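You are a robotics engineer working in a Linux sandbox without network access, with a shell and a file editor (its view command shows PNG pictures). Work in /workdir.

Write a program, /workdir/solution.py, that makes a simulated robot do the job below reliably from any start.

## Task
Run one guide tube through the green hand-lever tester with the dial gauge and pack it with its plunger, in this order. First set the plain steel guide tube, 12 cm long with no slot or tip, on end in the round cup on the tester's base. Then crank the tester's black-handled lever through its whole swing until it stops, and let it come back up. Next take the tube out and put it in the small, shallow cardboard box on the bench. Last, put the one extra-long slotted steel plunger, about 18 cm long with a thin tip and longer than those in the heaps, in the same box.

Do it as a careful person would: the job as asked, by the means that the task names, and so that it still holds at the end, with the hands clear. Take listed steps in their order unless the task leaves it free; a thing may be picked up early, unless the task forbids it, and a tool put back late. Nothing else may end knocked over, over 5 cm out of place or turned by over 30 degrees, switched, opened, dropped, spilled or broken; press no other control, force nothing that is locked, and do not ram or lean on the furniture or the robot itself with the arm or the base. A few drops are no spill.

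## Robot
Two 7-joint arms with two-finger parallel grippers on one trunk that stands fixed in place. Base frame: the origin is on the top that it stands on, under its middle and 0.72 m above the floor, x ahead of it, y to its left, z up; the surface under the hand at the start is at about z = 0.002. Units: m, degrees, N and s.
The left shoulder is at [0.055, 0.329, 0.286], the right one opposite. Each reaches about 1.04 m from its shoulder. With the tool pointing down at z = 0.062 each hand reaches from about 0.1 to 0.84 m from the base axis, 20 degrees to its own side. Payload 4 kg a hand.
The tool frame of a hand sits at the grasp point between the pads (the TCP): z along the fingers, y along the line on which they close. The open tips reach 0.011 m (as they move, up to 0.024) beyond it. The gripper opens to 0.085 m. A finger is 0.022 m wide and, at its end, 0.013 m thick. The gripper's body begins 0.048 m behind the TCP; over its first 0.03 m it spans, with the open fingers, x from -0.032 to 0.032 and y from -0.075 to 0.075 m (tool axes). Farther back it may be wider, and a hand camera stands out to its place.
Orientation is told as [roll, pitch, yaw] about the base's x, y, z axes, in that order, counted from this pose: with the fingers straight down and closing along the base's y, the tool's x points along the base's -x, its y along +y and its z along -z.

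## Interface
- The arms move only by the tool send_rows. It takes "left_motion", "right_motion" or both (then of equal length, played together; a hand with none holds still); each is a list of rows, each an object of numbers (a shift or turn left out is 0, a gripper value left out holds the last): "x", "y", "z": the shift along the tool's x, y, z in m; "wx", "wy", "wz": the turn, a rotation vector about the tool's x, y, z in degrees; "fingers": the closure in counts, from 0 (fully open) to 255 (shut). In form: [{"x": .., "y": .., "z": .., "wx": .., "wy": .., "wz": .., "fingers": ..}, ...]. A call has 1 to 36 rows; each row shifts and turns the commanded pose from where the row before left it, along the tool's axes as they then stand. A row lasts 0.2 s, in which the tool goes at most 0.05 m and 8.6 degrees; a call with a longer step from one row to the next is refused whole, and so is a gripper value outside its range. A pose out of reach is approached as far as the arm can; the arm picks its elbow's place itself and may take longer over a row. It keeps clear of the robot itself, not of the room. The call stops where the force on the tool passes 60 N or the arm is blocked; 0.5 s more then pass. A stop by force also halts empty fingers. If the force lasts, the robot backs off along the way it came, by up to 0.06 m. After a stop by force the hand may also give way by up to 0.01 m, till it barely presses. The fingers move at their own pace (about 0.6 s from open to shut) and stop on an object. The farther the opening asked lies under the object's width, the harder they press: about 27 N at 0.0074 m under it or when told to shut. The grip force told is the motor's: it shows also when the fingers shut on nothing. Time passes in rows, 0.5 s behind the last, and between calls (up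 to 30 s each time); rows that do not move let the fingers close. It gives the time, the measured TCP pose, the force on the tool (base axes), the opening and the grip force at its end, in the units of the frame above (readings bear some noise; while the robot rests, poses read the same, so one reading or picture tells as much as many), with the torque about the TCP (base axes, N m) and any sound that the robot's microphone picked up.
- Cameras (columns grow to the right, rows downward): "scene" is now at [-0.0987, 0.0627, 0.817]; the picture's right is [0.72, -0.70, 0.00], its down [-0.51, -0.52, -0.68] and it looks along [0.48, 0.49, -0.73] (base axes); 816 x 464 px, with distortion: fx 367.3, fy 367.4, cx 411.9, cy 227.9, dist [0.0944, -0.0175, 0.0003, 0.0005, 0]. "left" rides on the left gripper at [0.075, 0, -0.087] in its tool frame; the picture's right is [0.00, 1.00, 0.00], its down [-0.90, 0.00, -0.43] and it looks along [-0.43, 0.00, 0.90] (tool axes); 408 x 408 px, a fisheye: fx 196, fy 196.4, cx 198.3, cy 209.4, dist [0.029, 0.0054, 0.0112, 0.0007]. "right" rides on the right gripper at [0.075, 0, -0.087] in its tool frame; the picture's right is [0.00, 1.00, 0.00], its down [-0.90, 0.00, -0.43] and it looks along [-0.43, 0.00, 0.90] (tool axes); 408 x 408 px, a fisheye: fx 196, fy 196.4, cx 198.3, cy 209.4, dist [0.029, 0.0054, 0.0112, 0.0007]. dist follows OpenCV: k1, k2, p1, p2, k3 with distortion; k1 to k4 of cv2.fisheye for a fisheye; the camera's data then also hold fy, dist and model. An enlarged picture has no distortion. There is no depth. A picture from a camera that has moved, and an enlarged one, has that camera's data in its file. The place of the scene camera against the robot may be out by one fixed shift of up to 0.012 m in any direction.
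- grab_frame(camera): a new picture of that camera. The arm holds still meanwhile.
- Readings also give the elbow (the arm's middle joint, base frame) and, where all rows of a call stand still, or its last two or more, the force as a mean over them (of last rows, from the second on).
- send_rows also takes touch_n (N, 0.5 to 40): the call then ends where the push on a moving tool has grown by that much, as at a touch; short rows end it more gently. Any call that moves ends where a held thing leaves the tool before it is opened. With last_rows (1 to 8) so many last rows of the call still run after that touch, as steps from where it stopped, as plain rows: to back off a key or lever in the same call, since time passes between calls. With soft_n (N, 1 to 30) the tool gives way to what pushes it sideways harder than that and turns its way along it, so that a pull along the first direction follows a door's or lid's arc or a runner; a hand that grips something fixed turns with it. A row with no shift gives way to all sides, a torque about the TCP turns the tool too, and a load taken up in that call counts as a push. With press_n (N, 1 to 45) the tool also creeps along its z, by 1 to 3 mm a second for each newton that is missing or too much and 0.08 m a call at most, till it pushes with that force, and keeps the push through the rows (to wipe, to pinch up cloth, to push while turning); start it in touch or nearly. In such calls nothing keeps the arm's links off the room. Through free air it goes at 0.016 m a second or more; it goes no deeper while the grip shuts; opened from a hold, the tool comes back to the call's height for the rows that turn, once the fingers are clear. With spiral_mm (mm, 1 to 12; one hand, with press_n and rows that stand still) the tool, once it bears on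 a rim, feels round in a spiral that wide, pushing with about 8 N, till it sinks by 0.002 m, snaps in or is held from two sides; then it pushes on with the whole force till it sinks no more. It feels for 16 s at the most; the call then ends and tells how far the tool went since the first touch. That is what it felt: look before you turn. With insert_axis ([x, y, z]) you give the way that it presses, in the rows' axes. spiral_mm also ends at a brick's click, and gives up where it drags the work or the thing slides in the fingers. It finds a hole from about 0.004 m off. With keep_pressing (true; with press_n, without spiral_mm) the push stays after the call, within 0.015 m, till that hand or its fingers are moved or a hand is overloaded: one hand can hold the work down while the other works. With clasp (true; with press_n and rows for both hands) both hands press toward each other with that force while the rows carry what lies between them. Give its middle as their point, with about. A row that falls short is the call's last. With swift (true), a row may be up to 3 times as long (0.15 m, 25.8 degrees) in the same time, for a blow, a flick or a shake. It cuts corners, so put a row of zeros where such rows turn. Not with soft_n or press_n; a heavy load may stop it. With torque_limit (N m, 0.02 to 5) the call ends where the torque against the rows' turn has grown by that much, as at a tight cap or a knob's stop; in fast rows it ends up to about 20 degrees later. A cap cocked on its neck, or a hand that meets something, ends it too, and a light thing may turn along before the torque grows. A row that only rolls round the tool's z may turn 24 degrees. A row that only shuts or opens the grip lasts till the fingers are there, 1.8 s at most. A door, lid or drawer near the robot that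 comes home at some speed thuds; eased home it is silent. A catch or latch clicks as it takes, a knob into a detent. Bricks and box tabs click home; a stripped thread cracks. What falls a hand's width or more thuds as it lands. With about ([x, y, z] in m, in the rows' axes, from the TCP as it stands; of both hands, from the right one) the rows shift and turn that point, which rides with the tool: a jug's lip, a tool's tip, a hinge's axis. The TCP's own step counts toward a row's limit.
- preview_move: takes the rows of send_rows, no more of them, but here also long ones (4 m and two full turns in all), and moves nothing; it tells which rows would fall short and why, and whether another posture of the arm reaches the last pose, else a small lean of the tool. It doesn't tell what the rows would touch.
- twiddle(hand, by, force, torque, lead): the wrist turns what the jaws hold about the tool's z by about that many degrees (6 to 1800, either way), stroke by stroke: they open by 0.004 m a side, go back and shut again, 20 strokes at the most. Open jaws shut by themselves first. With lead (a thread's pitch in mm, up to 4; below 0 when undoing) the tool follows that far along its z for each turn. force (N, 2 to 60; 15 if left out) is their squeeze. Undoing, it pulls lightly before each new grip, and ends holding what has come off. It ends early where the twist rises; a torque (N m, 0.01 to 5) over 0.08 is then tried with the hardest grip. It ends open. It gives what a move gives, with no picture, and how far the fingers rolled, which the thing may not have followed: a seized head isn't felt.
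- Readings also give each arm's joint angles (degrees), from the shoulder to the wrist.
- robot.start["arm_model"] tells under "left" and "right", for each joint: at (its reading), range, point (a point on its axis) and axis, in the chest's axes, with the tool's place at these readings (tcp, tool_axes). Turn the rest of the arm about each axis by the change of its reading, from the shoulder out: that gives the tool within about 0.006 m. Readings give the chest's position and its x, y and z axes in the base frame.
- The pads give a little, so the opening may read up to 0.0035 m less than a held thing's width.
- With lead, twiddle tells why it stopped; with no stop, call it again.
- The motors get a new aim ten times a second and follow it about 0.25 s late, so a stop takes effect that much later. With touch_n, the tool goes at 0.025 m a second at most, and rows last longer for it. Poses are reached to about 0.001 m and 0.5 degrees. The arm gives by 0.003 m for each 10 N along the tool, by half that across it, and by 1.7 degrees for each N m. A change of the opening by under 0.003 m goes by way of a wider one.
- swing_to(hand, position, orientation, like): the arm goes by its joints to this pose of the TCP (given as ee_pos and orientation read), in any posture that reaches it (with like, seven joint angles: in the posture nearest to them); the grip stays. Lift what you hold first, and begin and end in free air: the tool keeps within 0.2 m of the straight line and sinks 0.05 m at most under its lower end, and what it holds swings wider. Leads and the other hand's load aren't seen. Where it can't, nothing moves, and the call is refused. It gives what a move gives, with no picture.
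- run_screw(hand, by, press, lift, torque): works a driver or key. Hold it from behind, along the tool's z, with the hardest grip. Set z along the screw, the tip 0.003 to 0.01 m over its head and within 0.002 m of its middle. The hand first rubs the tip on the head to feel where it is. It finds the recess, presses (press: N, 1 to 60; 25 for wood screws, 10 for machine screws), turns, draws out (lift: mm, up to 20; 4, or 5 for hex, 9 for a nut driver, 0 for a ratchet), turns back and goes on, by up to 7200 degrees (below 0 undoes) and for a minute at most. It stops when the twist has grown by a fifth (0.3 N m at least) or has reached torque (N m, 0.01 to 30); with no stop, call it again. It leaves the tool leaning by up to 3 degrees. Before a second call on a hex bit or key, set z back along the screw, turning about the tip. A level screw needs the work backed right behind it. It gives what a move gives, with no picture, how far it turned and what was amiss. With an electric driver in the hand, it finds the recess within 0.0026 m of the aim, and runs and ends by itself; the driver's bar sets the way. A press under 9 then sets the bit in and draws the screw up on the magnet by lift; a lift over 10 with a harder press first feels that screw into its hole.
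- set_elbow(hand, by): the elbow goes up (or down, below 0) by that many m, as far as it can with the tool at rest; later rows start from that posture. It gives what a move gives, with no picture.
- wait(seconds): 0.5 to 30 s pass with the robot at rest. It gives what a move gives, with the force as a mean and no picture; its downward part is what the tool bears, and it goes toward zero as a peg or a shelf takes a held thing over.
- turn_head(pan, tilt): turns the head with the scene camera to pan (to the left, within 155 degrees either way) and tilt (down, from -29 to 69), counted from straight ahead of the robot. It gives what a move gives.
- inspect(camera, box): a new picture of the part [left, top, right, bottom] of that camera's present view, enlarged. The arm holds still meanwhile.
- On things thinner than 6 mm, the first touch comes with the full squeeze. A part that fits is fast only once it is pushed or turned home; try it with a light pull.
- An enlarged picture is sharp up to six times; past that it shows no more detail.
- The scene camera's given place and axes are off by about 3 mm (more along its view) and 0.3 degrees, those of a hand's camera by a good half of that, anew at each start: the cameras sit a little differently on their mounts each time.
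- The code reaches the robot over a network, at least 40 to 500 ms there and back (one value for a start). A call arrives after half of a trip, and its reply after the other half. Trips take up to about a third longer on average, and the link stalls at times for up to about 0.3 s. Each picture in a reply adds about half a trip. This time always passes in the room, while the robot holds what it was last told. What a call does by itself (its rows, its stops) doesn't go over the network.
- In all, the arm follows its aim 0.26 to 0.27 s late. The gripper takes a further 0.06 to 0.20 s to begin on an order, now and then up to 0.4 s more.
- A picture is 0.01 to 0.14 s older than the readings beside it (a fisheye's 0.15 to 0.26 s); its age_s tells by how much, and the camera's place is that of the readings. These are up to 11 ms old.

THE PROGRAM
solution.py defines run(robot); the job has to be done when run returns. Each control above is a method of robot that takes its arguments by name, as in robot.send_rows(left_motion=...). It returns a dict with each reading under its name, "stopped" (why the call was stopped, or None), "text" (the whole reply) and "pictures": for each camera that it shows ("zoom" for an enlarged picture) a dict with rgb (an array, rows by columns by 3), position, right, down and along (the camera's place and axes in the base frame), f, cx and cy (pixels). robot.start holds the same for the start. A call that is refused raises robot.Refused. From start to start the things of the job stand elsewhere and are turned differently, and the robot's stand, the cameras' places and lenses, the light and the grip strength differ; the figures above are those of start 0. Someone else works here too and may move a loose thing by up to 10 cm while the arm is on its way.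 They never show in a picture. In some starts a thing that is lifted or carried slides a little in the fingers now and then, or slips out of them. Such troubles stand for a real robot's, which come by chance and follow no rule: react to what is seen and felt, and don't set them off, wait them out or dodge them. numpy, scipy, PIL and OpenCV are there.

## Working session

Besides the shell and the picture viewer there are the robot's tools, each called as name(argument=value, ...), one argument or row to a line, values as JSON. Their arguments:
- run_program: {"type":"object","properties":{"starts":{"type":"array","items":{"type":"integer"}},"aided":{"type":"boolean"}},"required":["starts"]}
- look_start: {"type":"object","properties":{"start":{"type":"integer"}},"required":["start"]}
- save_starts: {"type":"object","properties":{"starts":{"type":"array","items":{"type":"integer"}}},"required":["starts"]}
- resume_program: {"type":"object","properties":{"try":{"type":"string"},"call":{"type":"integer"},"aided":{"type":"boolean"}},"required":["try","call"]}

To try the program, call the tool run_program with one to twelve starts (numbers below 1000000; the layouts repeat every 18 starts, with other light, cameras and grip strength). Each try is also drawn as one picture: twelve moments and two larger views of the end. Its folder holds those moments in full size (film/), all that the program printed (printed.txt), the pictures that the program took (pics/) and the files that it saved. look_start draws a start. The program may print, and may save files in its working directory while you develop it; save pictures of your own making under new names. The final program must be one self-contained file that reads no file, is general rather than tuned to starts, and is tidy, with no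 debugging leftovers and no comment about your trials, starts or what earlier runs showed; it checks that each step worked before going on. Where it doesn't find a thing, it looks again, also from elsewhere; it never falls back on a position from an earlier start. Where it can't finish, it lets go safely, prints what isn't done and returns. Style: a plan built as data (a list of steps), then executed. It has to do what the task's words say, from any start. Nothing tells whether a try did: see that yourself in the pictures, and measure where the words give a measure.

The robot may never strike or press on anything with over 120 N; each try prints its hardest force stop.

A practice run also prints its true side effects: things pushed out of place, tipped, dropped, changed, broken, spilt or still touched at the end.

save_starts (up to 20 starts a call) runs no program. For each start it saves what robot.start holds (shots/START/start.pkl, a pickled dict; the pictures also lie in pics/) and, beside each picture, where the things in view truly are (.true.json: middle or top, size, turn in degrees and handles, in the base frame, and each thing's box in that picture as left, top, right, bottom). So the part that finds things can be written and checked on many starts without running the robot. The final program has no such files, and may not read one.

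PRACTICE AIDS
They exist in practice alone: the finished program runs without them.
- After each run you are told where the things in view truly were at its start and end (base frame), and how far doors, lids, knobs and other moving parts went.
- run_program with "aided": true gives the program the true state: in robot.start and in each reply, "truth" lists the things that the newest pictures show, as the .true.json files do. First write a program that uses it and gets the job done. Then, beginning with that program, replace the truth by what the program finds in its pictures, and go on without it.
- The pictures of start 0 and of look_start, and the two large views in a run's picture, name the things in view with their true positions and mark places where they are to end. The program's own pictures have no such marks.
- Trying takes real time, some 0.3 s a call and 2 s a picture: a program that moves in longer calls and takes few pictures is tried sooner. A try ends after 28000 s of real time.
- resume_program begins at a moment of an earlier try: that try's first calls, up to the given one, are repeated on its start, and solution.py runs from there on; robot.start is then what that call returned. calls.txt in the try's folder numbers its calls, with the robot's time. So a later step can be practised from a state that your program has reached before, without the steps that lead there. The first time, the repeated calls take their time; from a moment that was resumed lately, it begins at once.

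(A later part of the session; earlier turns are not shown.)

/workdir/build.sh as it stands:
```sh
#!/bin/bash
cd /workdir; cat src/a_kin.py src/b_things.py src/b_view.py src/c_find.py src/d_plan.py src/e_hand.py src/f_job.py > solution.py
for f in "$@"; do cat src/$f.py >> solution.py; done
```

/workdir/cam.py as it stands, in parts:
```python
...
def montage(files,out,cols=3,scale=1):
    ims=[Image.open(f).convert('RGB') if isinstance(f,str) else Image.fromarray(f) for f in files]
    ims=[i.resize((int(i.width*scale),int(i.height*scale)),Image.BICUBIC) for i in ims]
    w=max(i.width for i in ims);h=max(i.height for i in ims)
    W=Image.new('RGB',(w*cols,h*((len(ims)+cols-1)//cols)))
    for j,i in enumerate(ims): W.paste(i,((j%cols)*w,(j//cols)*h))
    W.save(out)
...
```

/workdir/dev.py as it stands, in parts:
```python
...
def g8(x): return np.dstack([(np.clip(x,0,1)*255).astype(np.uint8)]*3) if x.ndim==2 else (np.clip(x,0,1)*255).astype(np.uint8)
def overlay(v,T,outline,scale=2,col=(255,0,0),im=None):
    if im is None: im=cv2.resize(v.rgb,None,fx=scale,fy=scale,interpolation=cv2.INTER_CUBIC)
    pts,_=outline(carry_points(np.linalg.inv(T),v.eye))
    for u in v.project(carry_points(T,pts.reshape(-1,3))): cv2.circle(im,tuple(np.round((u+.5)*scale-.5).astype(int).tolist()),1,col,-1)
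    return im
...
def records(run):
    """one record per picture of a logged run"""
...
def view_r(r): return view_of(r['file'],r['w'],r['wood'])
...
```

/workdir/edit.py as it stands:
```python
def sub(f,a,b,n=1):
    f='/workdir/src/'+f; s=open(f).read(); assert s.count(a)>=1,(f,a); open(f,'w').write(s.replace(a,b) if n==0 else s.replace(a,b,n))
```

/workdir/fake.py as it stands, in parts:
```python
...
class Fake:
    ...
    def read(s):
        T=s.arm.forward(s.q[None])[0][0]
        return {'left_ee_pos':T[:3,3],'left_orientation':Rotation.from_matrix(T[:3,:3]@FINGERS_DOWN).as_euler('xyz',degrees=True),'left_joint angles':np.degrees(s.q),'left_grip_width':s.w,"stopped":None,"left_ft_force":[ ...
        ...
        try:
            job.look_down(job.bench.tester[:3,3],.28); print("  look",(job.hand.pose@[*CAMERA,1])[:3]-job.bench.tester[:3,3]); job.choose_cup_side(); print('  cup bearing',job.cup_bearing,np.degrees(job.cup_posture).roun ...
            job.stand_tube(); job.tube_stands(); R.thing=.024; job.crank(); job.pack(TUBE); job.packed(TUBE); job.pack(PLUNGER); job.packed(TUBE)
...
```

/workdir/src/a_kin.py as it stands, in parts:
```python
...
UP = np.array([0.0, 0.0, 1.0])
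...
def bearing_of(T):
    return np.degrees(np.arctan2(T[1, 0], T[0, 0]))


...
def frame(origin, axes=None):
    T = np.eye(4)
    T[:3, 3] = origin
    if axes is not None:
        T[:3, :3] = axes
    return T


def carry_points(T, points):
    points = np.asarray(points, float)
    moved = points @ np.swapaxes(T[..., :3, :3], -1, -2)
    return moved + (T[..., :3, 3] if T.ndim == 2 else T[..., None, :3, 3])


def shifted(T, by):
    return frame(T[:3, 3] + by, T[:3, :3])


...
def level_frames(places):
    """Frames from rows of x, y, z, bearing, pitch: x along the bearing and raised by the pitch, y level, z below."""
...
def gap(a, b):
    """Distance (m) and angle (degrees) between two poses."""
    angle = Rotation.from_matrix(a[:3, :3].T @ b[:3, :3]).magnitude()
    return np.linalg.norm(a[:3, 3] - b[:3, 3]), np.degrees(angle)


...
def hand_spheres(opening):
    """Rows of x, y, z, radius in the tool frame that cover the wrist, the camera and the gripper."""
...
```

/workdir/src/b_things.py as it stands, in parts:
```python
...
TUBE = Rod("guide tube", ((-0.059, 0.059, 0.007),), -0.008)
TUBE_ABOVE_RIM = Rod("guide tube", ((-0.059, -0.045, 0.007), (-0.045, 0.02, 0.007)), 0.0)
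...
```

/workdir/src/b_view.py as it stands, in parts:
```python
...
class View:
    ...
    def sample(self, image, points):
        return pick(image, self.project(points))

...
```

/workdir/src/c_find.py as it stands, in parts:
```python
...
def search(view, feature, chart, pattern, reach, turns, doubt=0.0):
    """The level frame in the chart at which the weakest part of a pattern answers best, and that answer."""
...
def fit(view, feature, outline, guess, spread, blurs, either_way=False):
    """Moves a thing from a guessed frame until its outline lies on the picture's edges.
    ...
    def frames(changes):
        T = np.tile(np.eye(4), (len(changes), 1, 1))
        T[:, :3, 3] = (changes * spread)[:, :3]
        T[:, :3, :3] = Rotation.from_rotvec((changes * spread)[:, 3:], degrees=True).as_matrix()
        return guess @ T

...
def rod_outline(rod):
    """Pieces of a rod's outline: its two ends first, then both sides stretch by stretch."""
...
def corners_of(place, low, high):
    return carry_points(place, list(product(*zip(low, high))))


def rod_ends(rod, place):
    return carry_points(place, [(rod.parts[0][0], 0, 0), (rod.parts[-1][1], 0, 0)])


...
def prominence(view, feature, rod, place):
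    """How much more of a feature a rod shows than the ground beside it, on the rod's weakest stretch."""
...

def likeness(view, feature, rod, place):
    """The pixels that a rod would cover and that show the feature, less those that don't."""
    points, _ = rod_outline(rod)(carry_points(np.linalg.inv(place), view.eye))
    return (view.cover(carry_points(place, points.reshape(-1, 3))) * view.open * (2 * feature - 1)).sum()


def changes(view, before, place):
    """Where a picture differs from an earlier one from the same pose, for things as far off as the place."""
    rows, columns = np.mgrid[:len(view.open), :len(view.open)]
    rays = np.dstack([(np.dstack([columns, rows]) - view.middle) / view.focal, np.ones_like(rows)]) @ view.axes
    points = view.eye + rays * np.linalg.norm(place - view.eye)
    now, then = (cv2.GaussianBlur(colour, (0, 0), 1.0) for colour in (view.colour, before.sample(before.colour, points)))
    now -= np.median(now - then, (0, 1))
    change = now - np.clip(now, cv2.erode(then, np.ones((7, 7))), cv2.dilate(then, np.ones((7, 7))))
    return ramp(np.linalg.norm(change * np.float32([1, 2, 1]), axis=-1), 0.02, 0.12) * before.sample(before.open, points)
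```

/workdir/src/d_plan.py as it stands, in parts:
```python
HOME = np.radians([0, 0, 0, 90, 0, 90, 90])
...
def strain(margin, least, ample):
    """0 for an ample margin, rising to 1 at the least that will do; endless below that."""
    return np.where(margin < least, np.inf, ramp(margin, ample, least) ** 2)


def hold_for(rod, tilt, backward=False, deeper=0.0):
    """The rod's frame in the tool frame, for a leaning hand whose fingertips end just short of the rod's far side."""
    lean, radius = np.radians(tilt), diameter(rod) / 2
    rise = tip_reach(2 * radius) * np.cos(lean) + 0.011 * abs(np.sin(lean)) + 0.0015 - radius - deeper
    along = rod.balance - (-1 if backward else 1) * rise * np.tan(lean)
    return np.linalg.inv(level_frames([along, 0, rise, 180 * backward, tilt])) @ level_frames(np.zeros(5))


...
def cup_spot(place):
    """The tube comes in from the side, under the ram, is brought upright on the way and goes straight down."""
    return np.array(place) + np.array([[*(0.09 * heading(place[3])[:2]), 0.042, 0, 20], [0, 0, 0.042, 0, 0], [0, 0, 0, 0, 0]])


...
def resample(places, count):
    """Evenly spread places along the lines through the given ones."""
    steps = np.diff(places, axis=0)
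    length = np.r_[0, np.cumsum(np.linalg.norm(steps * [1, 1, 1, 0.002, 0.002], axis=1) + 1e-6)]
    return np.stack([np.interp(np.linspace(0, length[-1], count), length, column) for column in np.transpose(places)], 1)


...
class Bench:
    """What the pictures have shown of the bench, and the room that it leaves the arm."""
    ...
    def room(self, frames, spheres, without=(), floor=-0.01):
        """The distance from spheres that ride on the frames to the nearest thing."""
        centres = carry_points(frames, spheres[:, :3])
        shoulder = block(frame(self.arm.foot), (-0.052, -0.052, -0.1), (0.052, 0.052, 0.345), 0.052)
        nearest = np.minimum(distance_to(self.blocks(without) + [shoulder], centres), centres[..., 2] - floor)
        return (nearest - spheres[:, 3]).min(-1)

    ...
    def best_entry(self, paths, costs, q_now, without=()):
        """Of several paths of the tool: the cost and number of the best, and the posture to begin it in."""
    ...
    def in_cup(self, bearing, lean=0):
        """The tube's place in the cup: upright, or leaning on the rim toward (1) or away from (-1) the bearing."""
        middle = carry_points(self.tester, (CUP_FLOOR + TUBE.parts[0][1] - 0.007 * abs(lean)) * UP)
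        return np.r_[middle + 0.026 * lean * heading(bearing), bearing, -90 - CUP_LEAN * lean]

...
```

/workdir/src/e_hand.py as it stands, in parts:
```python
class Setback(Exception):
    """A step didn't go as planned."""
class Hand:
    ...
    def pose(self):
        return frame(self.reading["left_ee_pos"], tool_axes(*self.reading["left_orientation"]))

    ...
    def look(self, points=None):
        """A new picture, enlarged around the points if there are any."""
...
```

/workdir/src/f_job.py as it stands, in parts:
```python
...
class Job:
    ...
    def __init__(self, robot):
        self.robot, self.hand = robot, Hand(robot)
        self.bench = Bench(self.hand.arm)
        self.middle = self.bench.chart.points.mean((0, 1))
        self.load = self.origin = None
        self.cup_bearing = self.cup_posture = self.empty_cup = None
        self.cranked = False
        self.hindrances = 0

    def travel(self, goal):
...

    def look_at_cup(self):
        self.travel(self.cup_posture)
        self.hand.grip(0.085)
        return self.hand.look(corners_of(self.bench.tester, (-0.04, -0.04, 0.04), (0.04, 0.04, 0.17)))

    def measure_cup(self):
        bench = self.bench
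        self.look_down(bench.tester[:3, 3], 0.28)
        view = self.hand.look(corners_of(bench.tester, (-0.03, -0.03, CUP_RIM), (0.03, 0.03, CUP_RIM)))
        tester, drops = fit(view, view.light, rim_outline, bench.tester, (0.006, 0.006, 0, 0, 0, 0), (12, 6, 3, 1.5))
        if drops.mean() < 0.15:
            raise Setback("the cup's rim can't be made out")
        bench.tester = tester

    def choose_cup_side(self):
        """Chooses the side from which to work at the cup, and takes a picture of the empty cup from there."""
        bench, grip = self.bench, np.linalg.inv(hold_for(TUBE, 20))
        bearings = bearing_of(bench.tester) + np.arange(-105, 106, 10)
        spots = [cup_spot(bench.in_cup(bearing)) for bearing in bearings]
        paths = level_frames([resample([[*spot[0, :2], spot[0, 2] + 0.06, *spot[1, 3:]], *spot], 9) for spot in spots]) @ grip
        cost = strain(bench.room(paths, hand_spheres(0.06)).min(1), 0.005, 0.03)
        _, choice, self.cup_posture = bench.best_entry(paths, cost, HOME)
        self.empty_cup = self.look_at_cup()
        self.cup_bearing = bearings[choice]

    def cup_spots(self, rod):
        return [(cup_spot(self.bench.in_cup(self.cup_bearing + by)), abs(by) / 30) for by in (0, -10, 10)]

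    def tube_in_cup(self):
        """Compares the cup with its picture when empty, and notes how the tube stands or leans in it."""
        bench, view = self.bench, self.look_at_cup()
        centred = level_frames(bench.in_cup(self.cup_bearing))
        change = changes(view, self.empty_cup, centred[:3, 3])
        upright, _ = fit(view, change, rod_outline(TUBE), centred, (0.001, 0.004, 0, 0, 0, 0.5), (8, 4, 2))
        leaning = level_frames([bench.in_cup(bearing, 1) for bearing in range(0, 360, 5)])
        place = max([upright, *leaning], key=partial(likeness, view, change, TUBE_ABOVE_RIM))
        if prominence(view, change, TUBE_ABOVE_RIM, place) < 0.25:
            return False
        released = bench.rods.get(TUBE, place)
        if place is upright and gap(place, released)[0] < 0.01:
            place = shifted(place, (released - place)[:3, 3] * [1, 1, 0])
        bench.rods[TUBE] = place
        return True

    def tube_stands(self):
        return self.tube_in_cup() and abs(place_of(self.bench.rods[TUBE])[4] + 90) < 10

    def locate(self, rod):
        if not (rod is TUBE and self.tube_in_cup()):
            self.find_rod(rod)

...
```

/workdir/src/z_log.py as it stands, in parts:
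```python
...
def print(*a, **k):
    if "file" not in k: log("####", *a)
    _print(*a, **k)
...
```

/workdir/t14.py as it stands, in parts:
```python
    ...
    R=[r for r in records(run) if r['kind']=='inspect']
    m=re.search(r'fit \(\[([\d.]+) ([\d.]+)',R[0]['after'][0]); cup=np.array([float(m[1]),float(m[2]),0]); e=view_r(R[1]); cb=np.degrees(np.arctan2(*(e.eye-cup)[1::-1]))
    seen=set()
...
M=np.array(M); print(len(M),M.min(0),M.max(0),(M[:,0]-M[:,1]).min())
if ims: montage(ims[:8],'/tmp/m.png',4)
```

run_program(
  starts=[36,37,39,40,44,45],
  aided=true,
)

```text
start 36: the program ran to its end; ended at 348 s after 132 calls; force stops 0; side effects: none; picture: runs/017_start36/film.png
truly, at the start (base frame, m): guide tube middle [0.291, 0.21, 0.007], turned 90.0 degrees; tester's cup top [0.31, 0.535, 0.039], turned 90.0 degrees; tester lever middle [0.253, 0.577, 0.445], turned to -0.0 degrees (shut 0.0, open 80.0); pack box top [0.559, 0.35, 0.004], turned -112.0 degrees; long plunger middle [0.18, 0.243, 0.01], turned -90.0 degrees; tester ram middle [0.31, 0.535, 0.334], slid to -0.0 (shut 0.0, open 0.06); slotted plunger middle [0.341, -0.333, 0.029], turned -85.0 degrees; slotted plunger middle [0.289, -0.295, 0.023], turned 93.0 degrees; slotted plunger middle [0.428, -0.245, 0.028], turned 156.0 degrees; slotted plunger middle [0.393, -0.258, 0.022], turned 70.0 degrees; slotted plunger middle [0.338, -0.322, 0.014], turned -3.0 degrees; small striker middle [0.404, -0.375, 0.025], turned -49.0 degrees; slotted plunger middle [0.355, -0.264, 0.017], turned 59.0 degrees; slotted plunger middle [0.431, -0.169, 0.038], turned 73.0 degrees; slotted plunger middle [0.333, -0.341, 0.011], turned -98.0 degrees; slotted plunger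 middle [0.438, -0.289, 0.011], turned 11.0 degrees
truly, at the end (base frame, m): guide tube middle [0.578, 0.369, 0.011], turned -169.0 degrees; tester's cup top [0.31, 0.535, 0.039], turned 90.0 degrees; tester lever middle [0.253, 0.577, 0.445], turned to -0.0 degrees (shut 0.0, open 80.0); pack box top [0.559, 0.35, 0.004], turned -112.0 degrees; long plunger middle [0.562, 0.351, 0.014], turned -172.0 degrees; small packing box middle [0.559, 0.35, 0.025], turned -112.0 degrees; oily rag middle [0.59, 0.518, 0.001]; punch plunger middle [0.554, 0.103, 0.014], slid to -0.0 (shut 0.0, open 0.018); tester platen middle [0.31, 0.535, 0.041], slid to -0.0 (shut 0.0, open 0.006); spring punch middle [0.628, 0.101, 0.014], turned 89.0 degrees; punch plunger middle [0.569, 0.071, 0.014], slid to -0.0 (shut 0.0, open 0.018); slotted plunger middle [0.341, -0.333, 0.029], turned -85.0 degrees; spring punch middle [0.643, 0.073, 0.014], turned 91.0 degrees; punch plunger middle [0.559, 0.04, 0.014], slid to -0.0 (shut 0.0, open 0.018); slotted plunger middle [0.289, -0.295, 0.023], turned 93.0 degrees; slotted plunger middle [0.428, -0.245, 0.028], turned 156.0 degrees
truly, parts that move: tester lever turns from 0 (shut) to 80 (open) degrees: -0 at the start, -0 to 80 on the way, -0 at the end; tester ram slides from 0 (shut) to 60 (open) mm: -0 at the start, -0 to 58 on the way, 0 at the end; tester platen slides from 0 (shut) to 6 (open) mm: -0 at the start, -0 to 0.2 on the way, -0 at the end; punch plunger slides from 0 (shut) to 18 (open) mm: -0 at the start, -0 to -0 on the way, -0 at the end
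Done: find the tester and its cup
Done: set the guide tube on end in the cup
Done: crank the lever to its stop and let it come back up
Done: put the guide tube in the box
Done: put the long plunger in the box
Done: see that the guide tube is still in the box

start 37: the program ran to its end; ended at 421 s after 156 calls; force stops 0; side effects: none; picture: runs/017_start37/film.png
truly, at the start (base frame, m): guide tube middle [0.341, 0.31, 0.007], turned 90.0 degrees; tester's cup top [0.36, 0.635, 0.039], turned 90.0 degrees; tester lever middle [0.303, 0.677, 0.445], turned to -0.0 degrees (shut 0.0, open 80.0); pack box top [0.654, 0.417, 0.004], turned -88.0 degrees; long plunger middle [0.23, 0.343, 0.01], turned -90.0 degrees; tester ram middle [0.36, 0.635, 0.334], slid to -0.0 (shut 0.0, open 0.06); slotted plunger middle [0.393, -0.326, 0.019], turned 73.0 degrees; slotted plunger middle [0.391, -0.233, 0.029], turned -85.0 degrees; slotted plunger middle [0.409, -0.445, 0.04], turned 60.0 degrees; slotted plunger middle [0.381, -0.373, 0.011], turned -55.0 degrees; small striker middle [0.454, -0.275, 0.025], turned -49.0 degrees; wide chrome muzzle middle [0.409, -0.512, 0.053], turned 156.0 degrees; slotted plunger middle [0.298, -0.303, 0.011], turned 135.0 degrees; thin tube middle [0.401, -0.281, 0.008], turned 72.0 degrees; small striker middle [0.299, -0.369, 0.008], turned -94.0 degrees; small striker middle [0.519, -0.372, 0.042], turned -109.0 degrees
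truly, at the end (base frame, m): guide tube middle [0.642, 0.446, 0.011], turned -34.0 degrees; tester's cup top [0.36, 0.635, 0.039], turned 90.0 degrees; tester lever middle [0.303, 0.677, 0.445], turned to -0.0 degrees (shut 0.0, open 80.0); pack box top [0.652, 0.415, 0.004], turned -91.0 degrees; long plunger middle [0.649, 0.416, 0.014], turned -30.0 degrees; small packing box middle [0.652, 0.415, 0.025], turned -91.0 degrees; oily rag middle [0.64, 0.618, 0.001]; punch plunger middle [0.604, 0.203, 0.014], slid to -0.0 (shut 0.0, open 0.018); spring punch middle [0.678, 0.201, 0.014], turned 89.0 degrees; punch plunger middle [0.619, 0.171, 0.014], slid to -0.0 (shut 0.0, open 0.018); tester ram middle [0.36, 0.635, 0.334], slid to 0.0 (shut 0.0, open 0.06); spring punch middle [0.693, 0.173, 0.014], turned 91.0 degrees; punch plunger middle [0.609, 0.14, 0.014], slid to -0.0 (shut 0.0, open 0.018); spring punch middle [0.682, 0.144, 0.014], turned 93.0 degrees; tester platen middle [0.36, 0.635, 0.041], slid to -0.0 (shut 0.0, open 0.006); slotted plunger middle [0.393, -0.326, 0.019], turned 73.0 degrees
truly, parts that move: tester lever turns from 0 (shut) to 80 (open) degrees: -0 at the start, -0 to 80 on the way, -0 at the end; tester ram slides from 0 (shut) to 60 (open) mm: -0 at the start, -0 to 58 on the way, 0 at the end; tester platen slides from 0 (shut) to 6 (open) mm: -0 at the start, -0 to 0.3 on the way, -0 at the end; punch plunger slides from 0 (shut) to 18 (open) mm: -0 at the start, -0 to -0 on the way, -0 at the end
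Done: find the tester and its cup
set the guide tube on end in the cup: the tube doesn't go into the cup
Done: set the guide tube on end in the cup
Done: crank the lever to its stop and let it come back up
Done: put the guide tube in the box
Done: put the long plunger in the box
Done: see that the guide tube is still in the box

start 39: the program ran to its end; ended at 384 s after 151 calls; force stops 0; side effects: none; picture: runs/017_start39/film.png
truly, at the start (base frame, m): guide tube middle [0.291, 0.26, 0.007], turned 90.0 degrees; tester's cup top [0.31, 0.585, 0.039], turned 90.0 degrees; tester lever middle [0.253, 0.627, 0.445], turned to -0.0 degrees (shut 0.0, open 80.0); pack box top [0.611, 0.28, 0.004], turned -17.0 degrees; long plunger middle [0.18, 0.293, 0.01], turned -90.0 degrees; tester ram middle [0.31, 0.585, 0.334], slid to -0.0 (shut 0.0, open 0.06); slotted plunger middle [0.341, -0.283, 0.029], turned -85.0 degrees; small striker middle [0.404, -0.325, 0.025], turned -49.0 degrees; slotted plunger middle [0.343, -0.376, 0.019], turned 73.0 degrees; small striker middle [0.469, -0.422, 0.042], turned -109.0 degrees; slotted plunger middle [0.289, -0.245, 0.023], turned 93.0 degrees; slotted plunger middle [0.338, -0.272, 0.014], turned -3.0 degrees; small striker middle [0.406, -0.341, 0.008], turned -119.0 degrees; thin tube middle [0.351, -0.331, 0.008], turned 72.0 degrees; slotted plunger middle [0.331, -0.423, 0.011], turned -55.0 degrees; slotted plunger middle [0.333, -0.291, 0.011], turned -98.0 degrees
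truly, at the end (base frame, m): guide tube middle [0.295, 0.605, 0.091], turned -94.0 degrees; tester's cup top [0.31, 0.585, 0.039], turned 90.0 degrees; tester lever middle [0.253, 0.627, 0.445], turned to -0.0 degrees (shut 0.0, open 80.0); pack box top [0.611, 0.28, 0.004], turned -17.0 degrees; long plunger middle [0.18, 0.293, 0.01], turned -90.0 degrees; small packing box middle [0.611, 0.28, 0.025], turned -17.0 degrees; punch plunger middle [0.554, 0.153, 0.014], slid to -0.0 (shut 0.0, open 0.018); spring punch middle [0.628, 0.151, 0.014], turned 89.0 degrees; punch plunger middle [0.569, 0.121, 0.014], slid to -0.0 (shut 0.0, open 0.018); spring punch middle [0.643, 0.123, 0.014], turned 91.0 degrees; punch plunger middle [0.559, 0.09, 0.014], slid to -0.0 (shut 0.0, open 0.018); spring punch middle [0.632, 0.094, 0.014], turned 93.0 degrees; spring punch middle [0.522, 0.013, 0.014], turned 92.0 degrees; clear bag middle [0.618, 0.011, 0.011]; slotted plunger middle [0.41, 0.047, 0.026], turned 80.0 degrees; slotted plunger middle [0.405, 0.058, 0.011], turned 73.0 degrees
truly, parts that move: tester lever turns from 0 (shut) to 80 (open) degrees: -0 at the start, -0 to 80 on the way, -0 at the end; tester ram slides from 0 (shut) to 60 (open) mm: -0 at the start, -0 to 58 on the way, 0 at the end; tester platen slides from 0 (shut) to 6 (open) mm: -0 at the start, -0 to 0.2 on the way, 0.1 at the end; punch plunger slides from 0 (shut) to 18 (open) mm: -0 at the start, -0 to -0 on the way, -0 at the end
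Done: find the tester and its cup
Done: set the guide tube on end in the cup
Done: crank the lever to its stop and let it come back up
put the guide tube in the box: the fingers missed the guide tube
put the guide tube in the box: the fingers missed the guide tube
put the guide tube in the box: the fingers missed the guide tube
put the guide tube in the box: the fingers missed the guide tube
put the guide tube in the box: the fingers missed the guide tube
Not done: put the guide tube in the box; put the long plunger in the box; see that the guide tube is still in the box

start 40: the program ran to its end; ended at 351 s after 133 calls; force stops 0; side effects: none; picture: runs/017_start40/film.png
truly, at the start (base frame, m): guide tube middle [0.341, 0.21, 0.007], turned 90.0 degrees; tester's cup top [0.36, 0.535, 0.039], turned 90.0 degrees; tester lever middle [0.303, 0.577, 0.445], turned to -0.0 degrees (shut 0.0, open 80.0); pack box top [0.667, 0.327, 0.004], turned -61.0 degrees; long plunger middle [0.23, 0.243, 0.01], turned -90.0 degrees; tester ram middle [0.36, 0.535, 0.334], slid to -0.0 (shut 0.0, open 0.06); slotted plunger middle [0.391, -0.333, 0.029], turned -85.0 degrees; slotted plunger middle [0.339, -0.295, 0.023], turned 93.0 degrees; slotted plunger middle [0.291, -0.266, 0.024], turned 178.0 degrees; slotted plunger middle [0.443, -0.258, 0.022], turned 70.0 degrees; slotted plunger middle [0.388, -0.322, 0.014], turned -3.0 degrees; slotted plunger middle [0.383, -0.341, 0.011], turned -98.0 degrees; slotted plunger middle [0.357, -0.308, 0.011], turned 93.0 degrees; slotted plunger middle [0.393, -0.426, 0.019], turned 73.0 degrees; slotted plunger middle [0.405, -0.264, 0.017], turned 59.0 degrees; slotted plunger middle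 [0.342, -0.25, 0.027], turned 75.0 degrees
truly, at the end (base frame, m): guide tube middle [0.643, 0.349, 0.011], turned -4.0 degrees; tester's cup top [0.36, 0.535, 0.039], turned 90.0 degrees; tester lever middle [0.303, 0.577, 0.445], turned to -0.0 degrees (shut 0.0, open 80.0); pack box top [0.667, 0.327, 0.004], turned -61.0 degrees; long plunger middle [0.665, 0.329, 0.014], turned -32.0 degrees; small packing box middle [0.667, 0.327, 0.025], turned -61.0 degrees; spring punch middle [0.678, 0.101, 0.014], turned 89.0 degrees; punch plunger middle [0.604, 0.103, 0.014], slid to -0.0 (shut 0.0, open 0.018); spring punch middle [0.693, 0.073, 0.014], turned 91.0 degrees; punch plunger middle [0.619, 0.071, 0.014], slid to -0.0 (shut 0.0, open 0.018); spring punch middle [0.682, 0.044, 0.014], turned 93.0 degrees; oily rag middle [0.64, 0.518, 0.001]; punch plunger middle [0.609, 0.04, 0.014], slid to -0.0 (shut 0.0, open 0.018); slotted plunger middle [0.391, -0.333, 0.029], turned -85.0 degrees; slotted plunger middle [0.339, -0.295, 0.023], turned 93.0 degrees; slotted plunger middle [0.291, -0.266, 0.024], turned 178.0 degrees
truly, parts that move: tester lever turns from 0 (shut) to 80 (open) degrees: -0 at the start, -0 to 80 on the way, -0 at the end; tester ram slides from 0 (shut) to 60 (open) mm: -0 at the start, -0 to 58 on the way, 0 at the end; tester platen slides from 0 (shut) to 6 (open) mm: -0 at the start, -0 to 0.2 on the way, -0 at the end; punch plunger slides from 0 (shut) to 18 (open) mm: -0 at the start, -0 to -0 on the way, -0 at the end
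Done: find the tester and its cup
Done: set the guide tube on end in the cup
Done: crank the lever to its stop and let it come back up
Done: put the guide tube in the box
Done: put the long plunger in the box
Done: see that the guide tube is still in the box

start 44: the program ran to its end; ended at 529 s after 176 calls; force stops 0; side effects: none; picture: runs/017_start44/film.png
truly, at the start (base frame, m): guide tube middle [0.291, 0.26, 0.007], turned 90.0 degrees; tester's cup top [0.31, 0.585, 0.039], turned 90.0 degrees; pack box top [0.57, 0.429, 0.004], turned 11.0 degrees; long plunger middle [0.18, 0.293, 0.01], turned -90.0 degrees; tester ram middle [0.31, 0.585, 0.334], slid to -0.0 (shut 0.0, open 0.06); slotted plunger middle [0.341, -0.283, 0.029], turned -85.0 degrees; small striker middle [0.404, -0.325, 0.025], turned -49.0 degrees; slotted plunger middle [0.343, -0.376, 0.019], turned 73.0 degrees; small striker middle [0.469, -0.422, 0.042], turned -109.0 degrees; slotted plunger middle [0.289, -0.245, 0.023], turned 93.0 degrees; slotted plunger middle [0.338, -0.272, 0.014], turned -3.0 degrees; small striker middle [0.406, -0.341, 0.008], turned -119.0 degrees; thin tube middle [0.351, -0.331, 0.008], turned 72.0 degrees; slotted plunger middle [0.331, -0.423, 0.011], turned -55.0 degrees; slotted plunger middle [0.333, -0.291, 0.011], turned -98.0 degrees; slotted plunger middle [0.428, -0.195, 0.028], turned 156.0 degrees
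truly, at the end (base frame, m): guide tube middle [0.535, 0.438, 0.011], turned -44.0 degrees; tester's cup top [0.31, 0.585, 0.039], turned 90.0 degrees; tester lever middle [0.253, 0.627, 0.445], turned to -0.0 degrees (shut 0.0, open 80.0); pack box top [0.568, 0.433, 0.004], turned 11.0 degrees; long plunger middle [0.568, 0.431, 0.014], turned -39.0 degrees; small packing box middle [0.568, 0.433, 0.025], turned 11.0 degrees; oily rag middle [0.59, 0.568, 0.001]; tester ram middle [0.31, 0.585, 0.334], slid to 0.0 (shut 0.0, open 0.06); tester platen middle [0.31, 0.585, 0.041], slid to -0.0 (shut 0.0, open 0.006); punch plunger middle [0.554, 0.153, 0.014], slid to -0.0 (shut 0.0, open 0.018); spring punch middle [0.628, 0.151, 0.014], turned 89.0 degrees; slotted plunger middle [0.341, -0.283, 0.029], turned -85.0 degrees; punch plunger middle [0.569, 0.121, 0.014], slid to -0.0 (shut 0.0, open 0.018); small striker middle [0.404, -0.325, 0.025], turned -48.0 degrees; slotted plunger middle [0.343, -0.376, 0.019], turned 73.0 degrees; small striker middle [0.469, -0.422, 0.042], turned -109.0 degrees
truly, parts that move: tester ram slides from 0 (shut) to 60 (open) mm: -0 at the start, -0 to 58 on the way, 0 at the end; tester platen slides from 0 (shut) to 6 (open) mm: -0 at the start, -0 to 0.3 on the way, -0 at the end; punch plunger slides from 0 (shut) to 18 (open) mm: -0 at the start, -0 to -0 on the way, -0 at the end; tester lever turns from 0 (shut) to 80 (open) degrees: -0 at the start, -0 to 80 on the way, -0 at the end
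Done: find the tester and its cup
set the guide tube on end in the cup: the fingers missed the guide tube
Done: set the guide tube on end in the cup
Done: crank the lever to its stop and let it come back up
Done: put the guide tube in the box
Done: put the long plunger in the box
Done: see that the guide tube is still in the box

start 45: the program ran to its end; ended at 341 s after 132 calls; force stops 0; side effects: none; picture: runs/017_start45/film.png
truly, at the start (base frame, m): guide tube middle [0.341, 0.21, 0.007], turned 90.0 degrees; tester's cup top [0.36, 0.535, 0.039], turned 90.0 degrees; tester lever middle [0.303, 0.577, 0.445], turned to -0.0 degrees (shut 0.0, open 80.0); pack box top [0.683, 0.238, 0.004], turned -73.0 degrees; long plunger middle [0.23, 0.243, 0.01], turned -90.0 degrees; tester ram middle [0.36, 0.535, 0.334], slid to -0.0 (shut 0.0, open 0.06); slotted plunger middle [0.391, -0.333, 0.029], turned -85.0 degrees; slotted plunger middle [0.339, -0.295, 0.023], turned 93.0 degrees; slotted plunger middle [0.291, -0.266, 0.024], turned 178.0 degrees; slotted plunger middle [0.443, -0.258, 0.022], turned 70.0 degrees; slotted plunger middle [0.388, -0.322, 0.014], turned -3.0 degrees; slotted plunger middle [0.383, -0.341, 0.011], turned -98.0 degrees; slotted plunger middle [0.357, -0.308, 0.011], turned 93.0 degrees; slotted plunger middle [0.393, -0.426, 0.019], turned 73.0 degrees; slotted plunger middle [0.405, -0.264, 0.017], turned 59.0 degrees; slotted plunger middle [0.342, -0.25, 0.027], turned 75.0 degrees
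truly, at the end (base frame, m): guide tube middle [0.686, 0.275, 0.011], turned 49.0 degrees; tester's cup top [0.36, 0.535, 0.039], turned 90.0 degrees; tester lever middle [0.303, 0.577, 0.445], turned to -0.0 degrees (shut 0.0, open 80.0); pack box top [0.684, 0.238, 0.004], turned -73.0 degrees; long plunger middle [0.683, 0.233, 0.014], turned -131.0 degrees; small packing box middle [0.684, 0.238, 0.025], turned -73.0 degrees; spring punch middle [0.678, 0.101, 0.014], turned 89.0 degrees; punch plunger middle [0.604, 0.103, 0.014], slid to -0.0 (shut 0.0, open 0.018); punch plunger middle [0.619, 0.071, 0.014], slid to -0.0 (shut 0.0, open 0.018); spring punch middle [0.693, 0.073, 0.014], turned 91.0 degrees; spring punch middle [0.682, 0.044, 0.014], turned 93.0 degrees; punch plunger middle [0.609, 0.04, 0.014], slid to -0.0 (shut 0.0, open 0.018); oily rag middle [0.64, 0.518, 0.001]; clear bag middle [0.668, -0.039, 0.011]; slotted plunger middle [0.391, -0.333, 0.029], turned -85.0 degrees; spring punch middle [0.572, -0.037, 0.014], turned 92.0 degrees
truly, parts that move: tester lever turns from 0 (shut) to 80 (open) degrees: -0 at the start, -0 to 80 on the way, -0 at the end; tester ram slides from 0 (shut) to 60 (open) mm: -0 at the start, -0 to 58 on the way, 0 at the end; tester platen slides from 0 (shut) to 6 (open) mm: -0 at the start, -0 to 0.3 on the way, -0 at the end; punch plunger slides from 0 (shut) to 18 (open) mm: -0 at the start, -0 to -0 on the way, -0 at the end
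Done: find the tester and its cup
Done: set the guide tube on end in the cup
Done: crank the lever to its stop and let it come back up
Done: put the guide tube in the box
Done: put the long plunger in the box
Done: see that the guide tube is still in the box
```

```bash
cd /workdir; cat > t17.py <<'EOF'
from dev import *
ims=[]
for run in sys.argv[1:]:
    run='runs/'+run
    R=[r for r in records(run) if r['kind']=='inspect']
    m=re.search(r'fit \(\[([\d.]+) ([\d.]+)',R[0]['after'][0]); cup=np.array([float(m[1]),float(m[2]),0]); e=view_r(R[1]); cb=np.degrees(np.arctan2(*(e.eye-cup)[1::-1]))
    ims.append(view_r(R[0]).rgb)
    b=Bench.__new__(Bench); b.tester=frame(cup)
    seen=set()
    for r in [r for r in R[3:] if any('guide tube' in a and 'promin' in a for a in r['after'])]:
        tr=r['true']['guide tube']
        if str(tr) in seen: continue
        seen.add(str(tr))
        v=view_r(r); ch=changes(v,e,cup+.098*UP); up=level_frames(b.in_cup(cb))
        up,_=fit(v,ch,rod_outline(TUBE),up,(0.001,0.004,0,0,0,0.5),(8,4,2))
        H=[up]+[level_frames(b.in_cup(a,1)) for a in range(0,360,5)]; S=np.array([likeness(v,ch,TUBE_ABOVE_RIM,h) for h in H]); k=S[1:].argmax()+1
        print(run,tr,'eye',v.eye-cup,'cup',cup,S[0],S[k],(k-1)*5)
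        im=overlay(v,H[k],rod_outline(TUBE),1); overlay(v,H[0],rod_outline(TUBE),1,(0,255,255),im); ims+=[im,g8(ch)]
montage(ims[:9],'/tmp/m.png',3)
EOF
python3 t17.py 017_start39 017_start45
```

```text
runs/017_start39 ([0.295, 0.605, 0.091], -94.0, 145) eye [ 0.1264 -0.1777  0.1739] cup [0.307  0.5909 0.    ] 3706.995 3042.2769 130
runs/017_start45 ([0.37, 0.512, 0.092], -95.0, 145) eye [ 0.0938 -0.1981  0.173 ] cup [0.3585 0.5374 0.    ] 2089.455 4346.6123 295
runs/017_start45 ([0.361, 0.535, 0.098], -66.0, 180) eye [ 0.0934 -0.1981  0.1738] cup [0.3585 0.5374 0.    ] 4359.956 3348.2979 115
```

View /tmp/m.png

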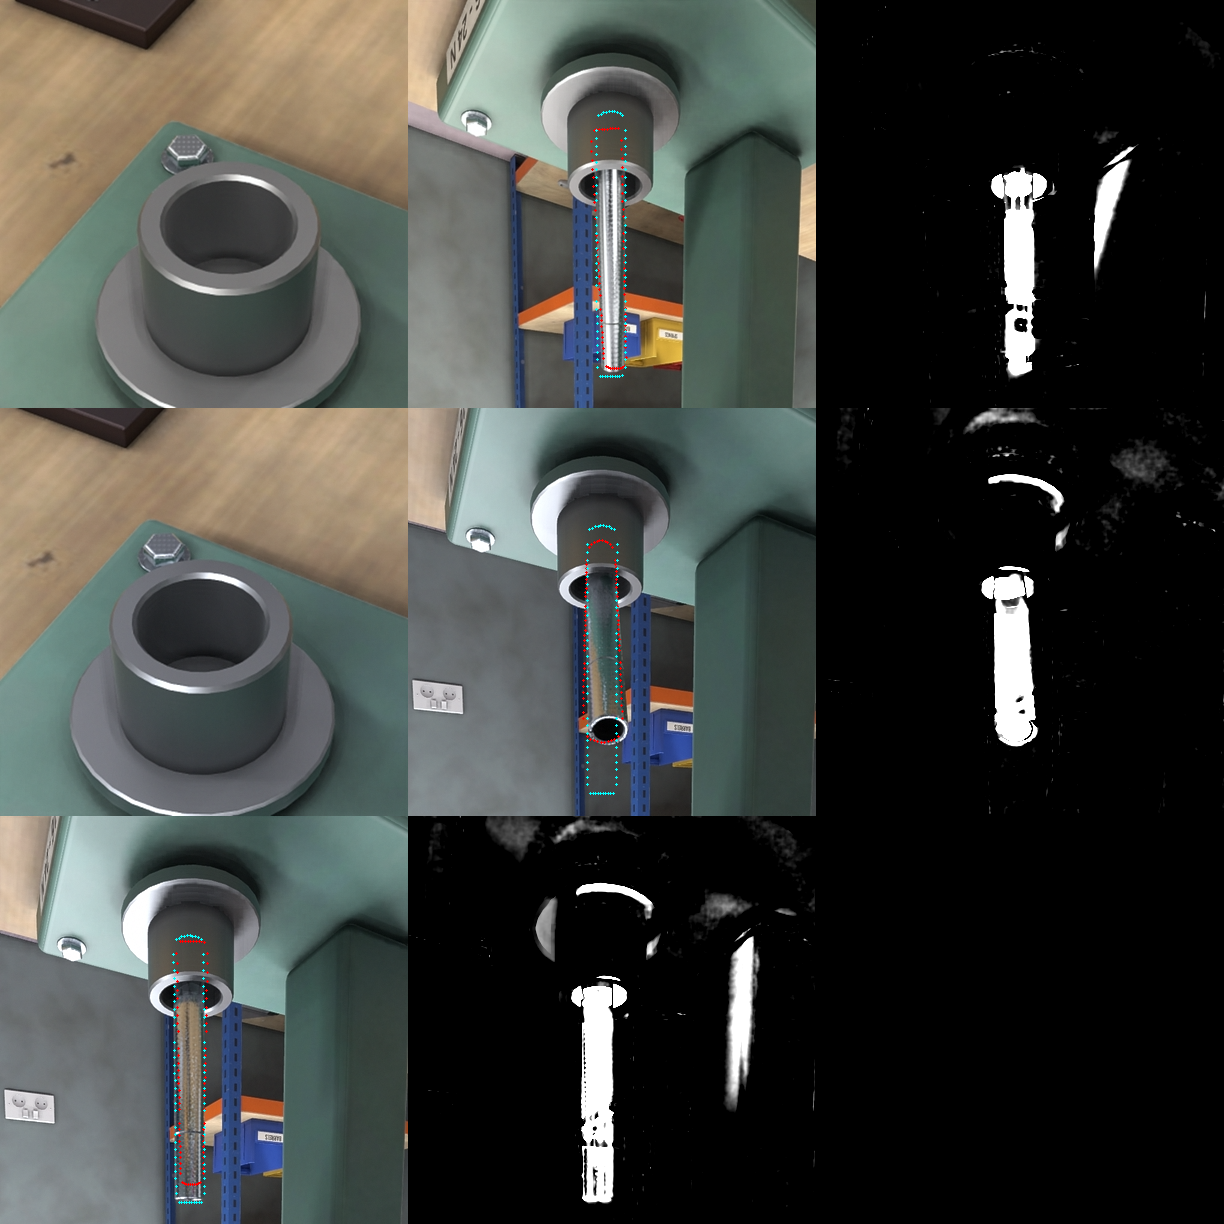

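```bash
cd /workdir; cp -r src old/src_017; cat > /tmp/e1.py <<'EOF'
import sys,re; sys.path.insert(0,'/workdir')
from edit import sub
def between(f,a,b,new):
    f='/workdir/src/'+f; s=open(f).read(); i=s.index(a); j=s.index(b,i); open(f,'w').write(s[:i]+new+s[j:])
between('c_find.py','def likeness(','def changes(','''def likeness(view, feature, rod, places):
    """How much of a feature lies along a rod's axis, for each of several frames."""
    axis = np.linspace(*rod_ends(rod, np.eye(4)), 12)
    return view.sample(cv2.GaussianBlur(feature, (0, 0), 8), carry_points(places, axis)).mean(-1)


''')
between('f_job.py','    def look_at_cup(','    def measure_cup(','''    def look_at_cup(self):
        """Enlarged pictures of the cup from two sides, as a tube that leans away from the camera looks upright."""
        views = []
        for posture in self.cup_postures:
            self.travel(posture)
            self.hand.grip(0.085)
            views.append(self.hand.look(corners_of(self.bench.tester, (-0.04, -0.04, 0.04), (0.04, 0.04, 0.17))))
        return views

''')
between('f_job.py','    def choose_cup_side(','    def tube_stands(','''    def choose_cup_side(self):
        """Chooses the side from which to work at the cup, and takes pictures of the empty cup."""
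        bench, grip = self.bench, np.linalg.inv(hold_for(TUBE, 20))
        bearings = bearing_of(bench.tester) + np.arange(-105, 106, 10)
        spots = [cup_spot(bench.in_cup(bearing)) for bearing in bearings]
        paths = level_frames([resample([[*spot[0, :2], spot[0, 2] + 0.06, *spot[1, 3:]], *spot], 9) for spot in spots]) @ grip
        rooms = bench.room(paths, hand_spheres(0.06))
        _, choice, posture = bench.best_entry(paths, strain(rooms.min(1), 0.005, 0.03), HOME)
        if choice is None:
            raise Setback("the hand can't get at the cup")
        self.cup_bearing = bearings[choice]
        cost = np.where(np.abs(bearings - self.cup_bearing) > 35, strain(rooms[:, 0], 0.03, 0.06), np.inf)
        self.cup_postures = posture, bench.best_entry(paths[:, :1], cost, posture)[2]
        self.empty_cup = self.look_at_cup()

    def cup_spots(self, rod):
        return [(cup_spot(self.bench.in_cup(self.cup_bearing + by)), abs(by) / 30) for by in (0, -10, 10)]

    def tube_in_cup(self):
        """Compares the cup with its pictures when empty, and notes how the tube stands or leans in it."""
        bench = self.bench
        ways = [bench.in_cup(self.cup_bearing)] + [bench.in_cup(bearing, 1) for bearing in range(0, 360, 5)]
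        shifts = [(x, y, 0, 0, 0) for x, y in product(np.linspace(-0.012, 0.012, 13), repeat=2)]
        places = level_frames([way + shift for way, shift in product(ways, shifts)])
        seen = [(view, changes(view, empty, ways[0][:3])) for view, empty in zip(self.look_at_cup(), self.empty_cup)]
        place = places[sum(likeness(view, change, TUBE_ABOVE_RIM, places) for view, change in seen).argmax()]
        if max(prominence(view, change, TUBE_ABOVE_RIM, place) for view, change in seen) < 0.25:
            return False
        released = bench.rods.get(TUBE, place)
        far, angle = gap(place, released)
        if far < 0.01 and angle < 20:
            place = shifted(place, (released - place)[:3, 3] * [1, 1, 0])
        bench.rods[TUBE] = place
        return True

''')
sub('f_job.py','self.cup_bearing = self.cup_posture = self.empty_cup = None','self.cup_bearing = self.cup_postures = self.empty_cup = None')
s=open('/workdir/fake.py').read().replace('np.degrees(job.cup_posture).round()','np.degrees(job.cup_postures).round().tolist(),job.hand.pose[:3,3].round(3)'); open('/workdir/fake.py','w').write(s)
EOF
python3 /tmp/e1.py; ./build.sh; (python3 fake.py q 0 1 2  > /tmp/f1.txt 2>&1 &) ; python3 fake.py q 3 4 5 > /tmp/f2.txt 2>&1; sleep 10; cat /tmp/f1.txt /tmp/f2.txt | grep -E "start|SETBACK|robot time|cup bearing|Error|Trace" | cut -c1-160
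```

```text
start 0
  cup bearing -65.0 [[47.0, 49.0, 41.0, 107.0, 26.0, 78.0, 43.0], [23.0, 72.0, 65.0, 68.0, -1.0, 109.0, 65.0]] [0.41  0.488 0.216]
  robot time 226 cpu 12 margin 8 [[0.032, -0.013, 0.003, -147.0, -0.0], [-0.001, 0.001, 0.006, -152.0, 0.0]]
start 1
  cup bearing -65.0 [[20.0, 46.0, 21.0, 102.0, 45.0, 80.0, 37.0], [3.0, 72.0, 48.0, 47.0, 12.0, 115.0, 62.0]] [0.46  0.588 0.216]
  robot time 248 cpu 13 margin 2 [[-0.032, -0.013, 0.003, -33.0, -0.0], [-0.001, -0.001, 0.006, 152.0, -0.0]]
start 2
  cup bearing -45.0 [[9.0, 51.0, 19.0, 88.0, 36.0, 92.0, 39.0], [18.0, 35.0, 0.0, 134.0, 64.0, 75.0, 10.0]] [0.32  0.525 0.216]
  robot time 266 cpu 16 margin 12 [[0.032, -0.013, 0.003, -147.0, -0.0], [0.001, 0.001, 0.006, -28.0, 0.0]]
start 3
  cup bearing -45.0 [[24.0, 55.0, 37.0, 88.0, 24.0, 90.0, 47.0], [27.0, 36.0, 0.0, 131.0, 55.0, 77.0, 12.0]] [0.32  0.475 0.216]
  robot time 233 cpu 14 margin 21 [[-0.032, 0.013, 0.003, 33.0, 0.0], [0.001, -0.001, 0.006, 28.0, 0.0]]
start 4
  cup bearing -65.0 [[31.0, 48.0, 20.0, 97.0, 36.0, 89.0, 36.0], [24.0, 37.0, -25.0, 139.0, 62.0, 86.0, -2.0]] [0.331 0.428 0.216]
  robot time 237 cpu 14 margin 17 [[-0.032, 0.013, 0.003, 33.0, 0.0], [-0.001, -0.001, 0.006, 152.0, 0.0]]
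start 5
  cup bearing -65.0 [[26.0, 47.0, 21.0, 100.0, 40.0, 84.0, 36.0], [-7.0, 54.0, -61.0, 144.0, 65.0, 112.0, -17.0]] [0.331 0.478 0.216]
  robot time 233 cpu 10 margin 2 [[-0.032, 0.013, 0.003, 33.0, 0.0], [0.001, -0.001, 0.006, 28.0, -0.0]]
```

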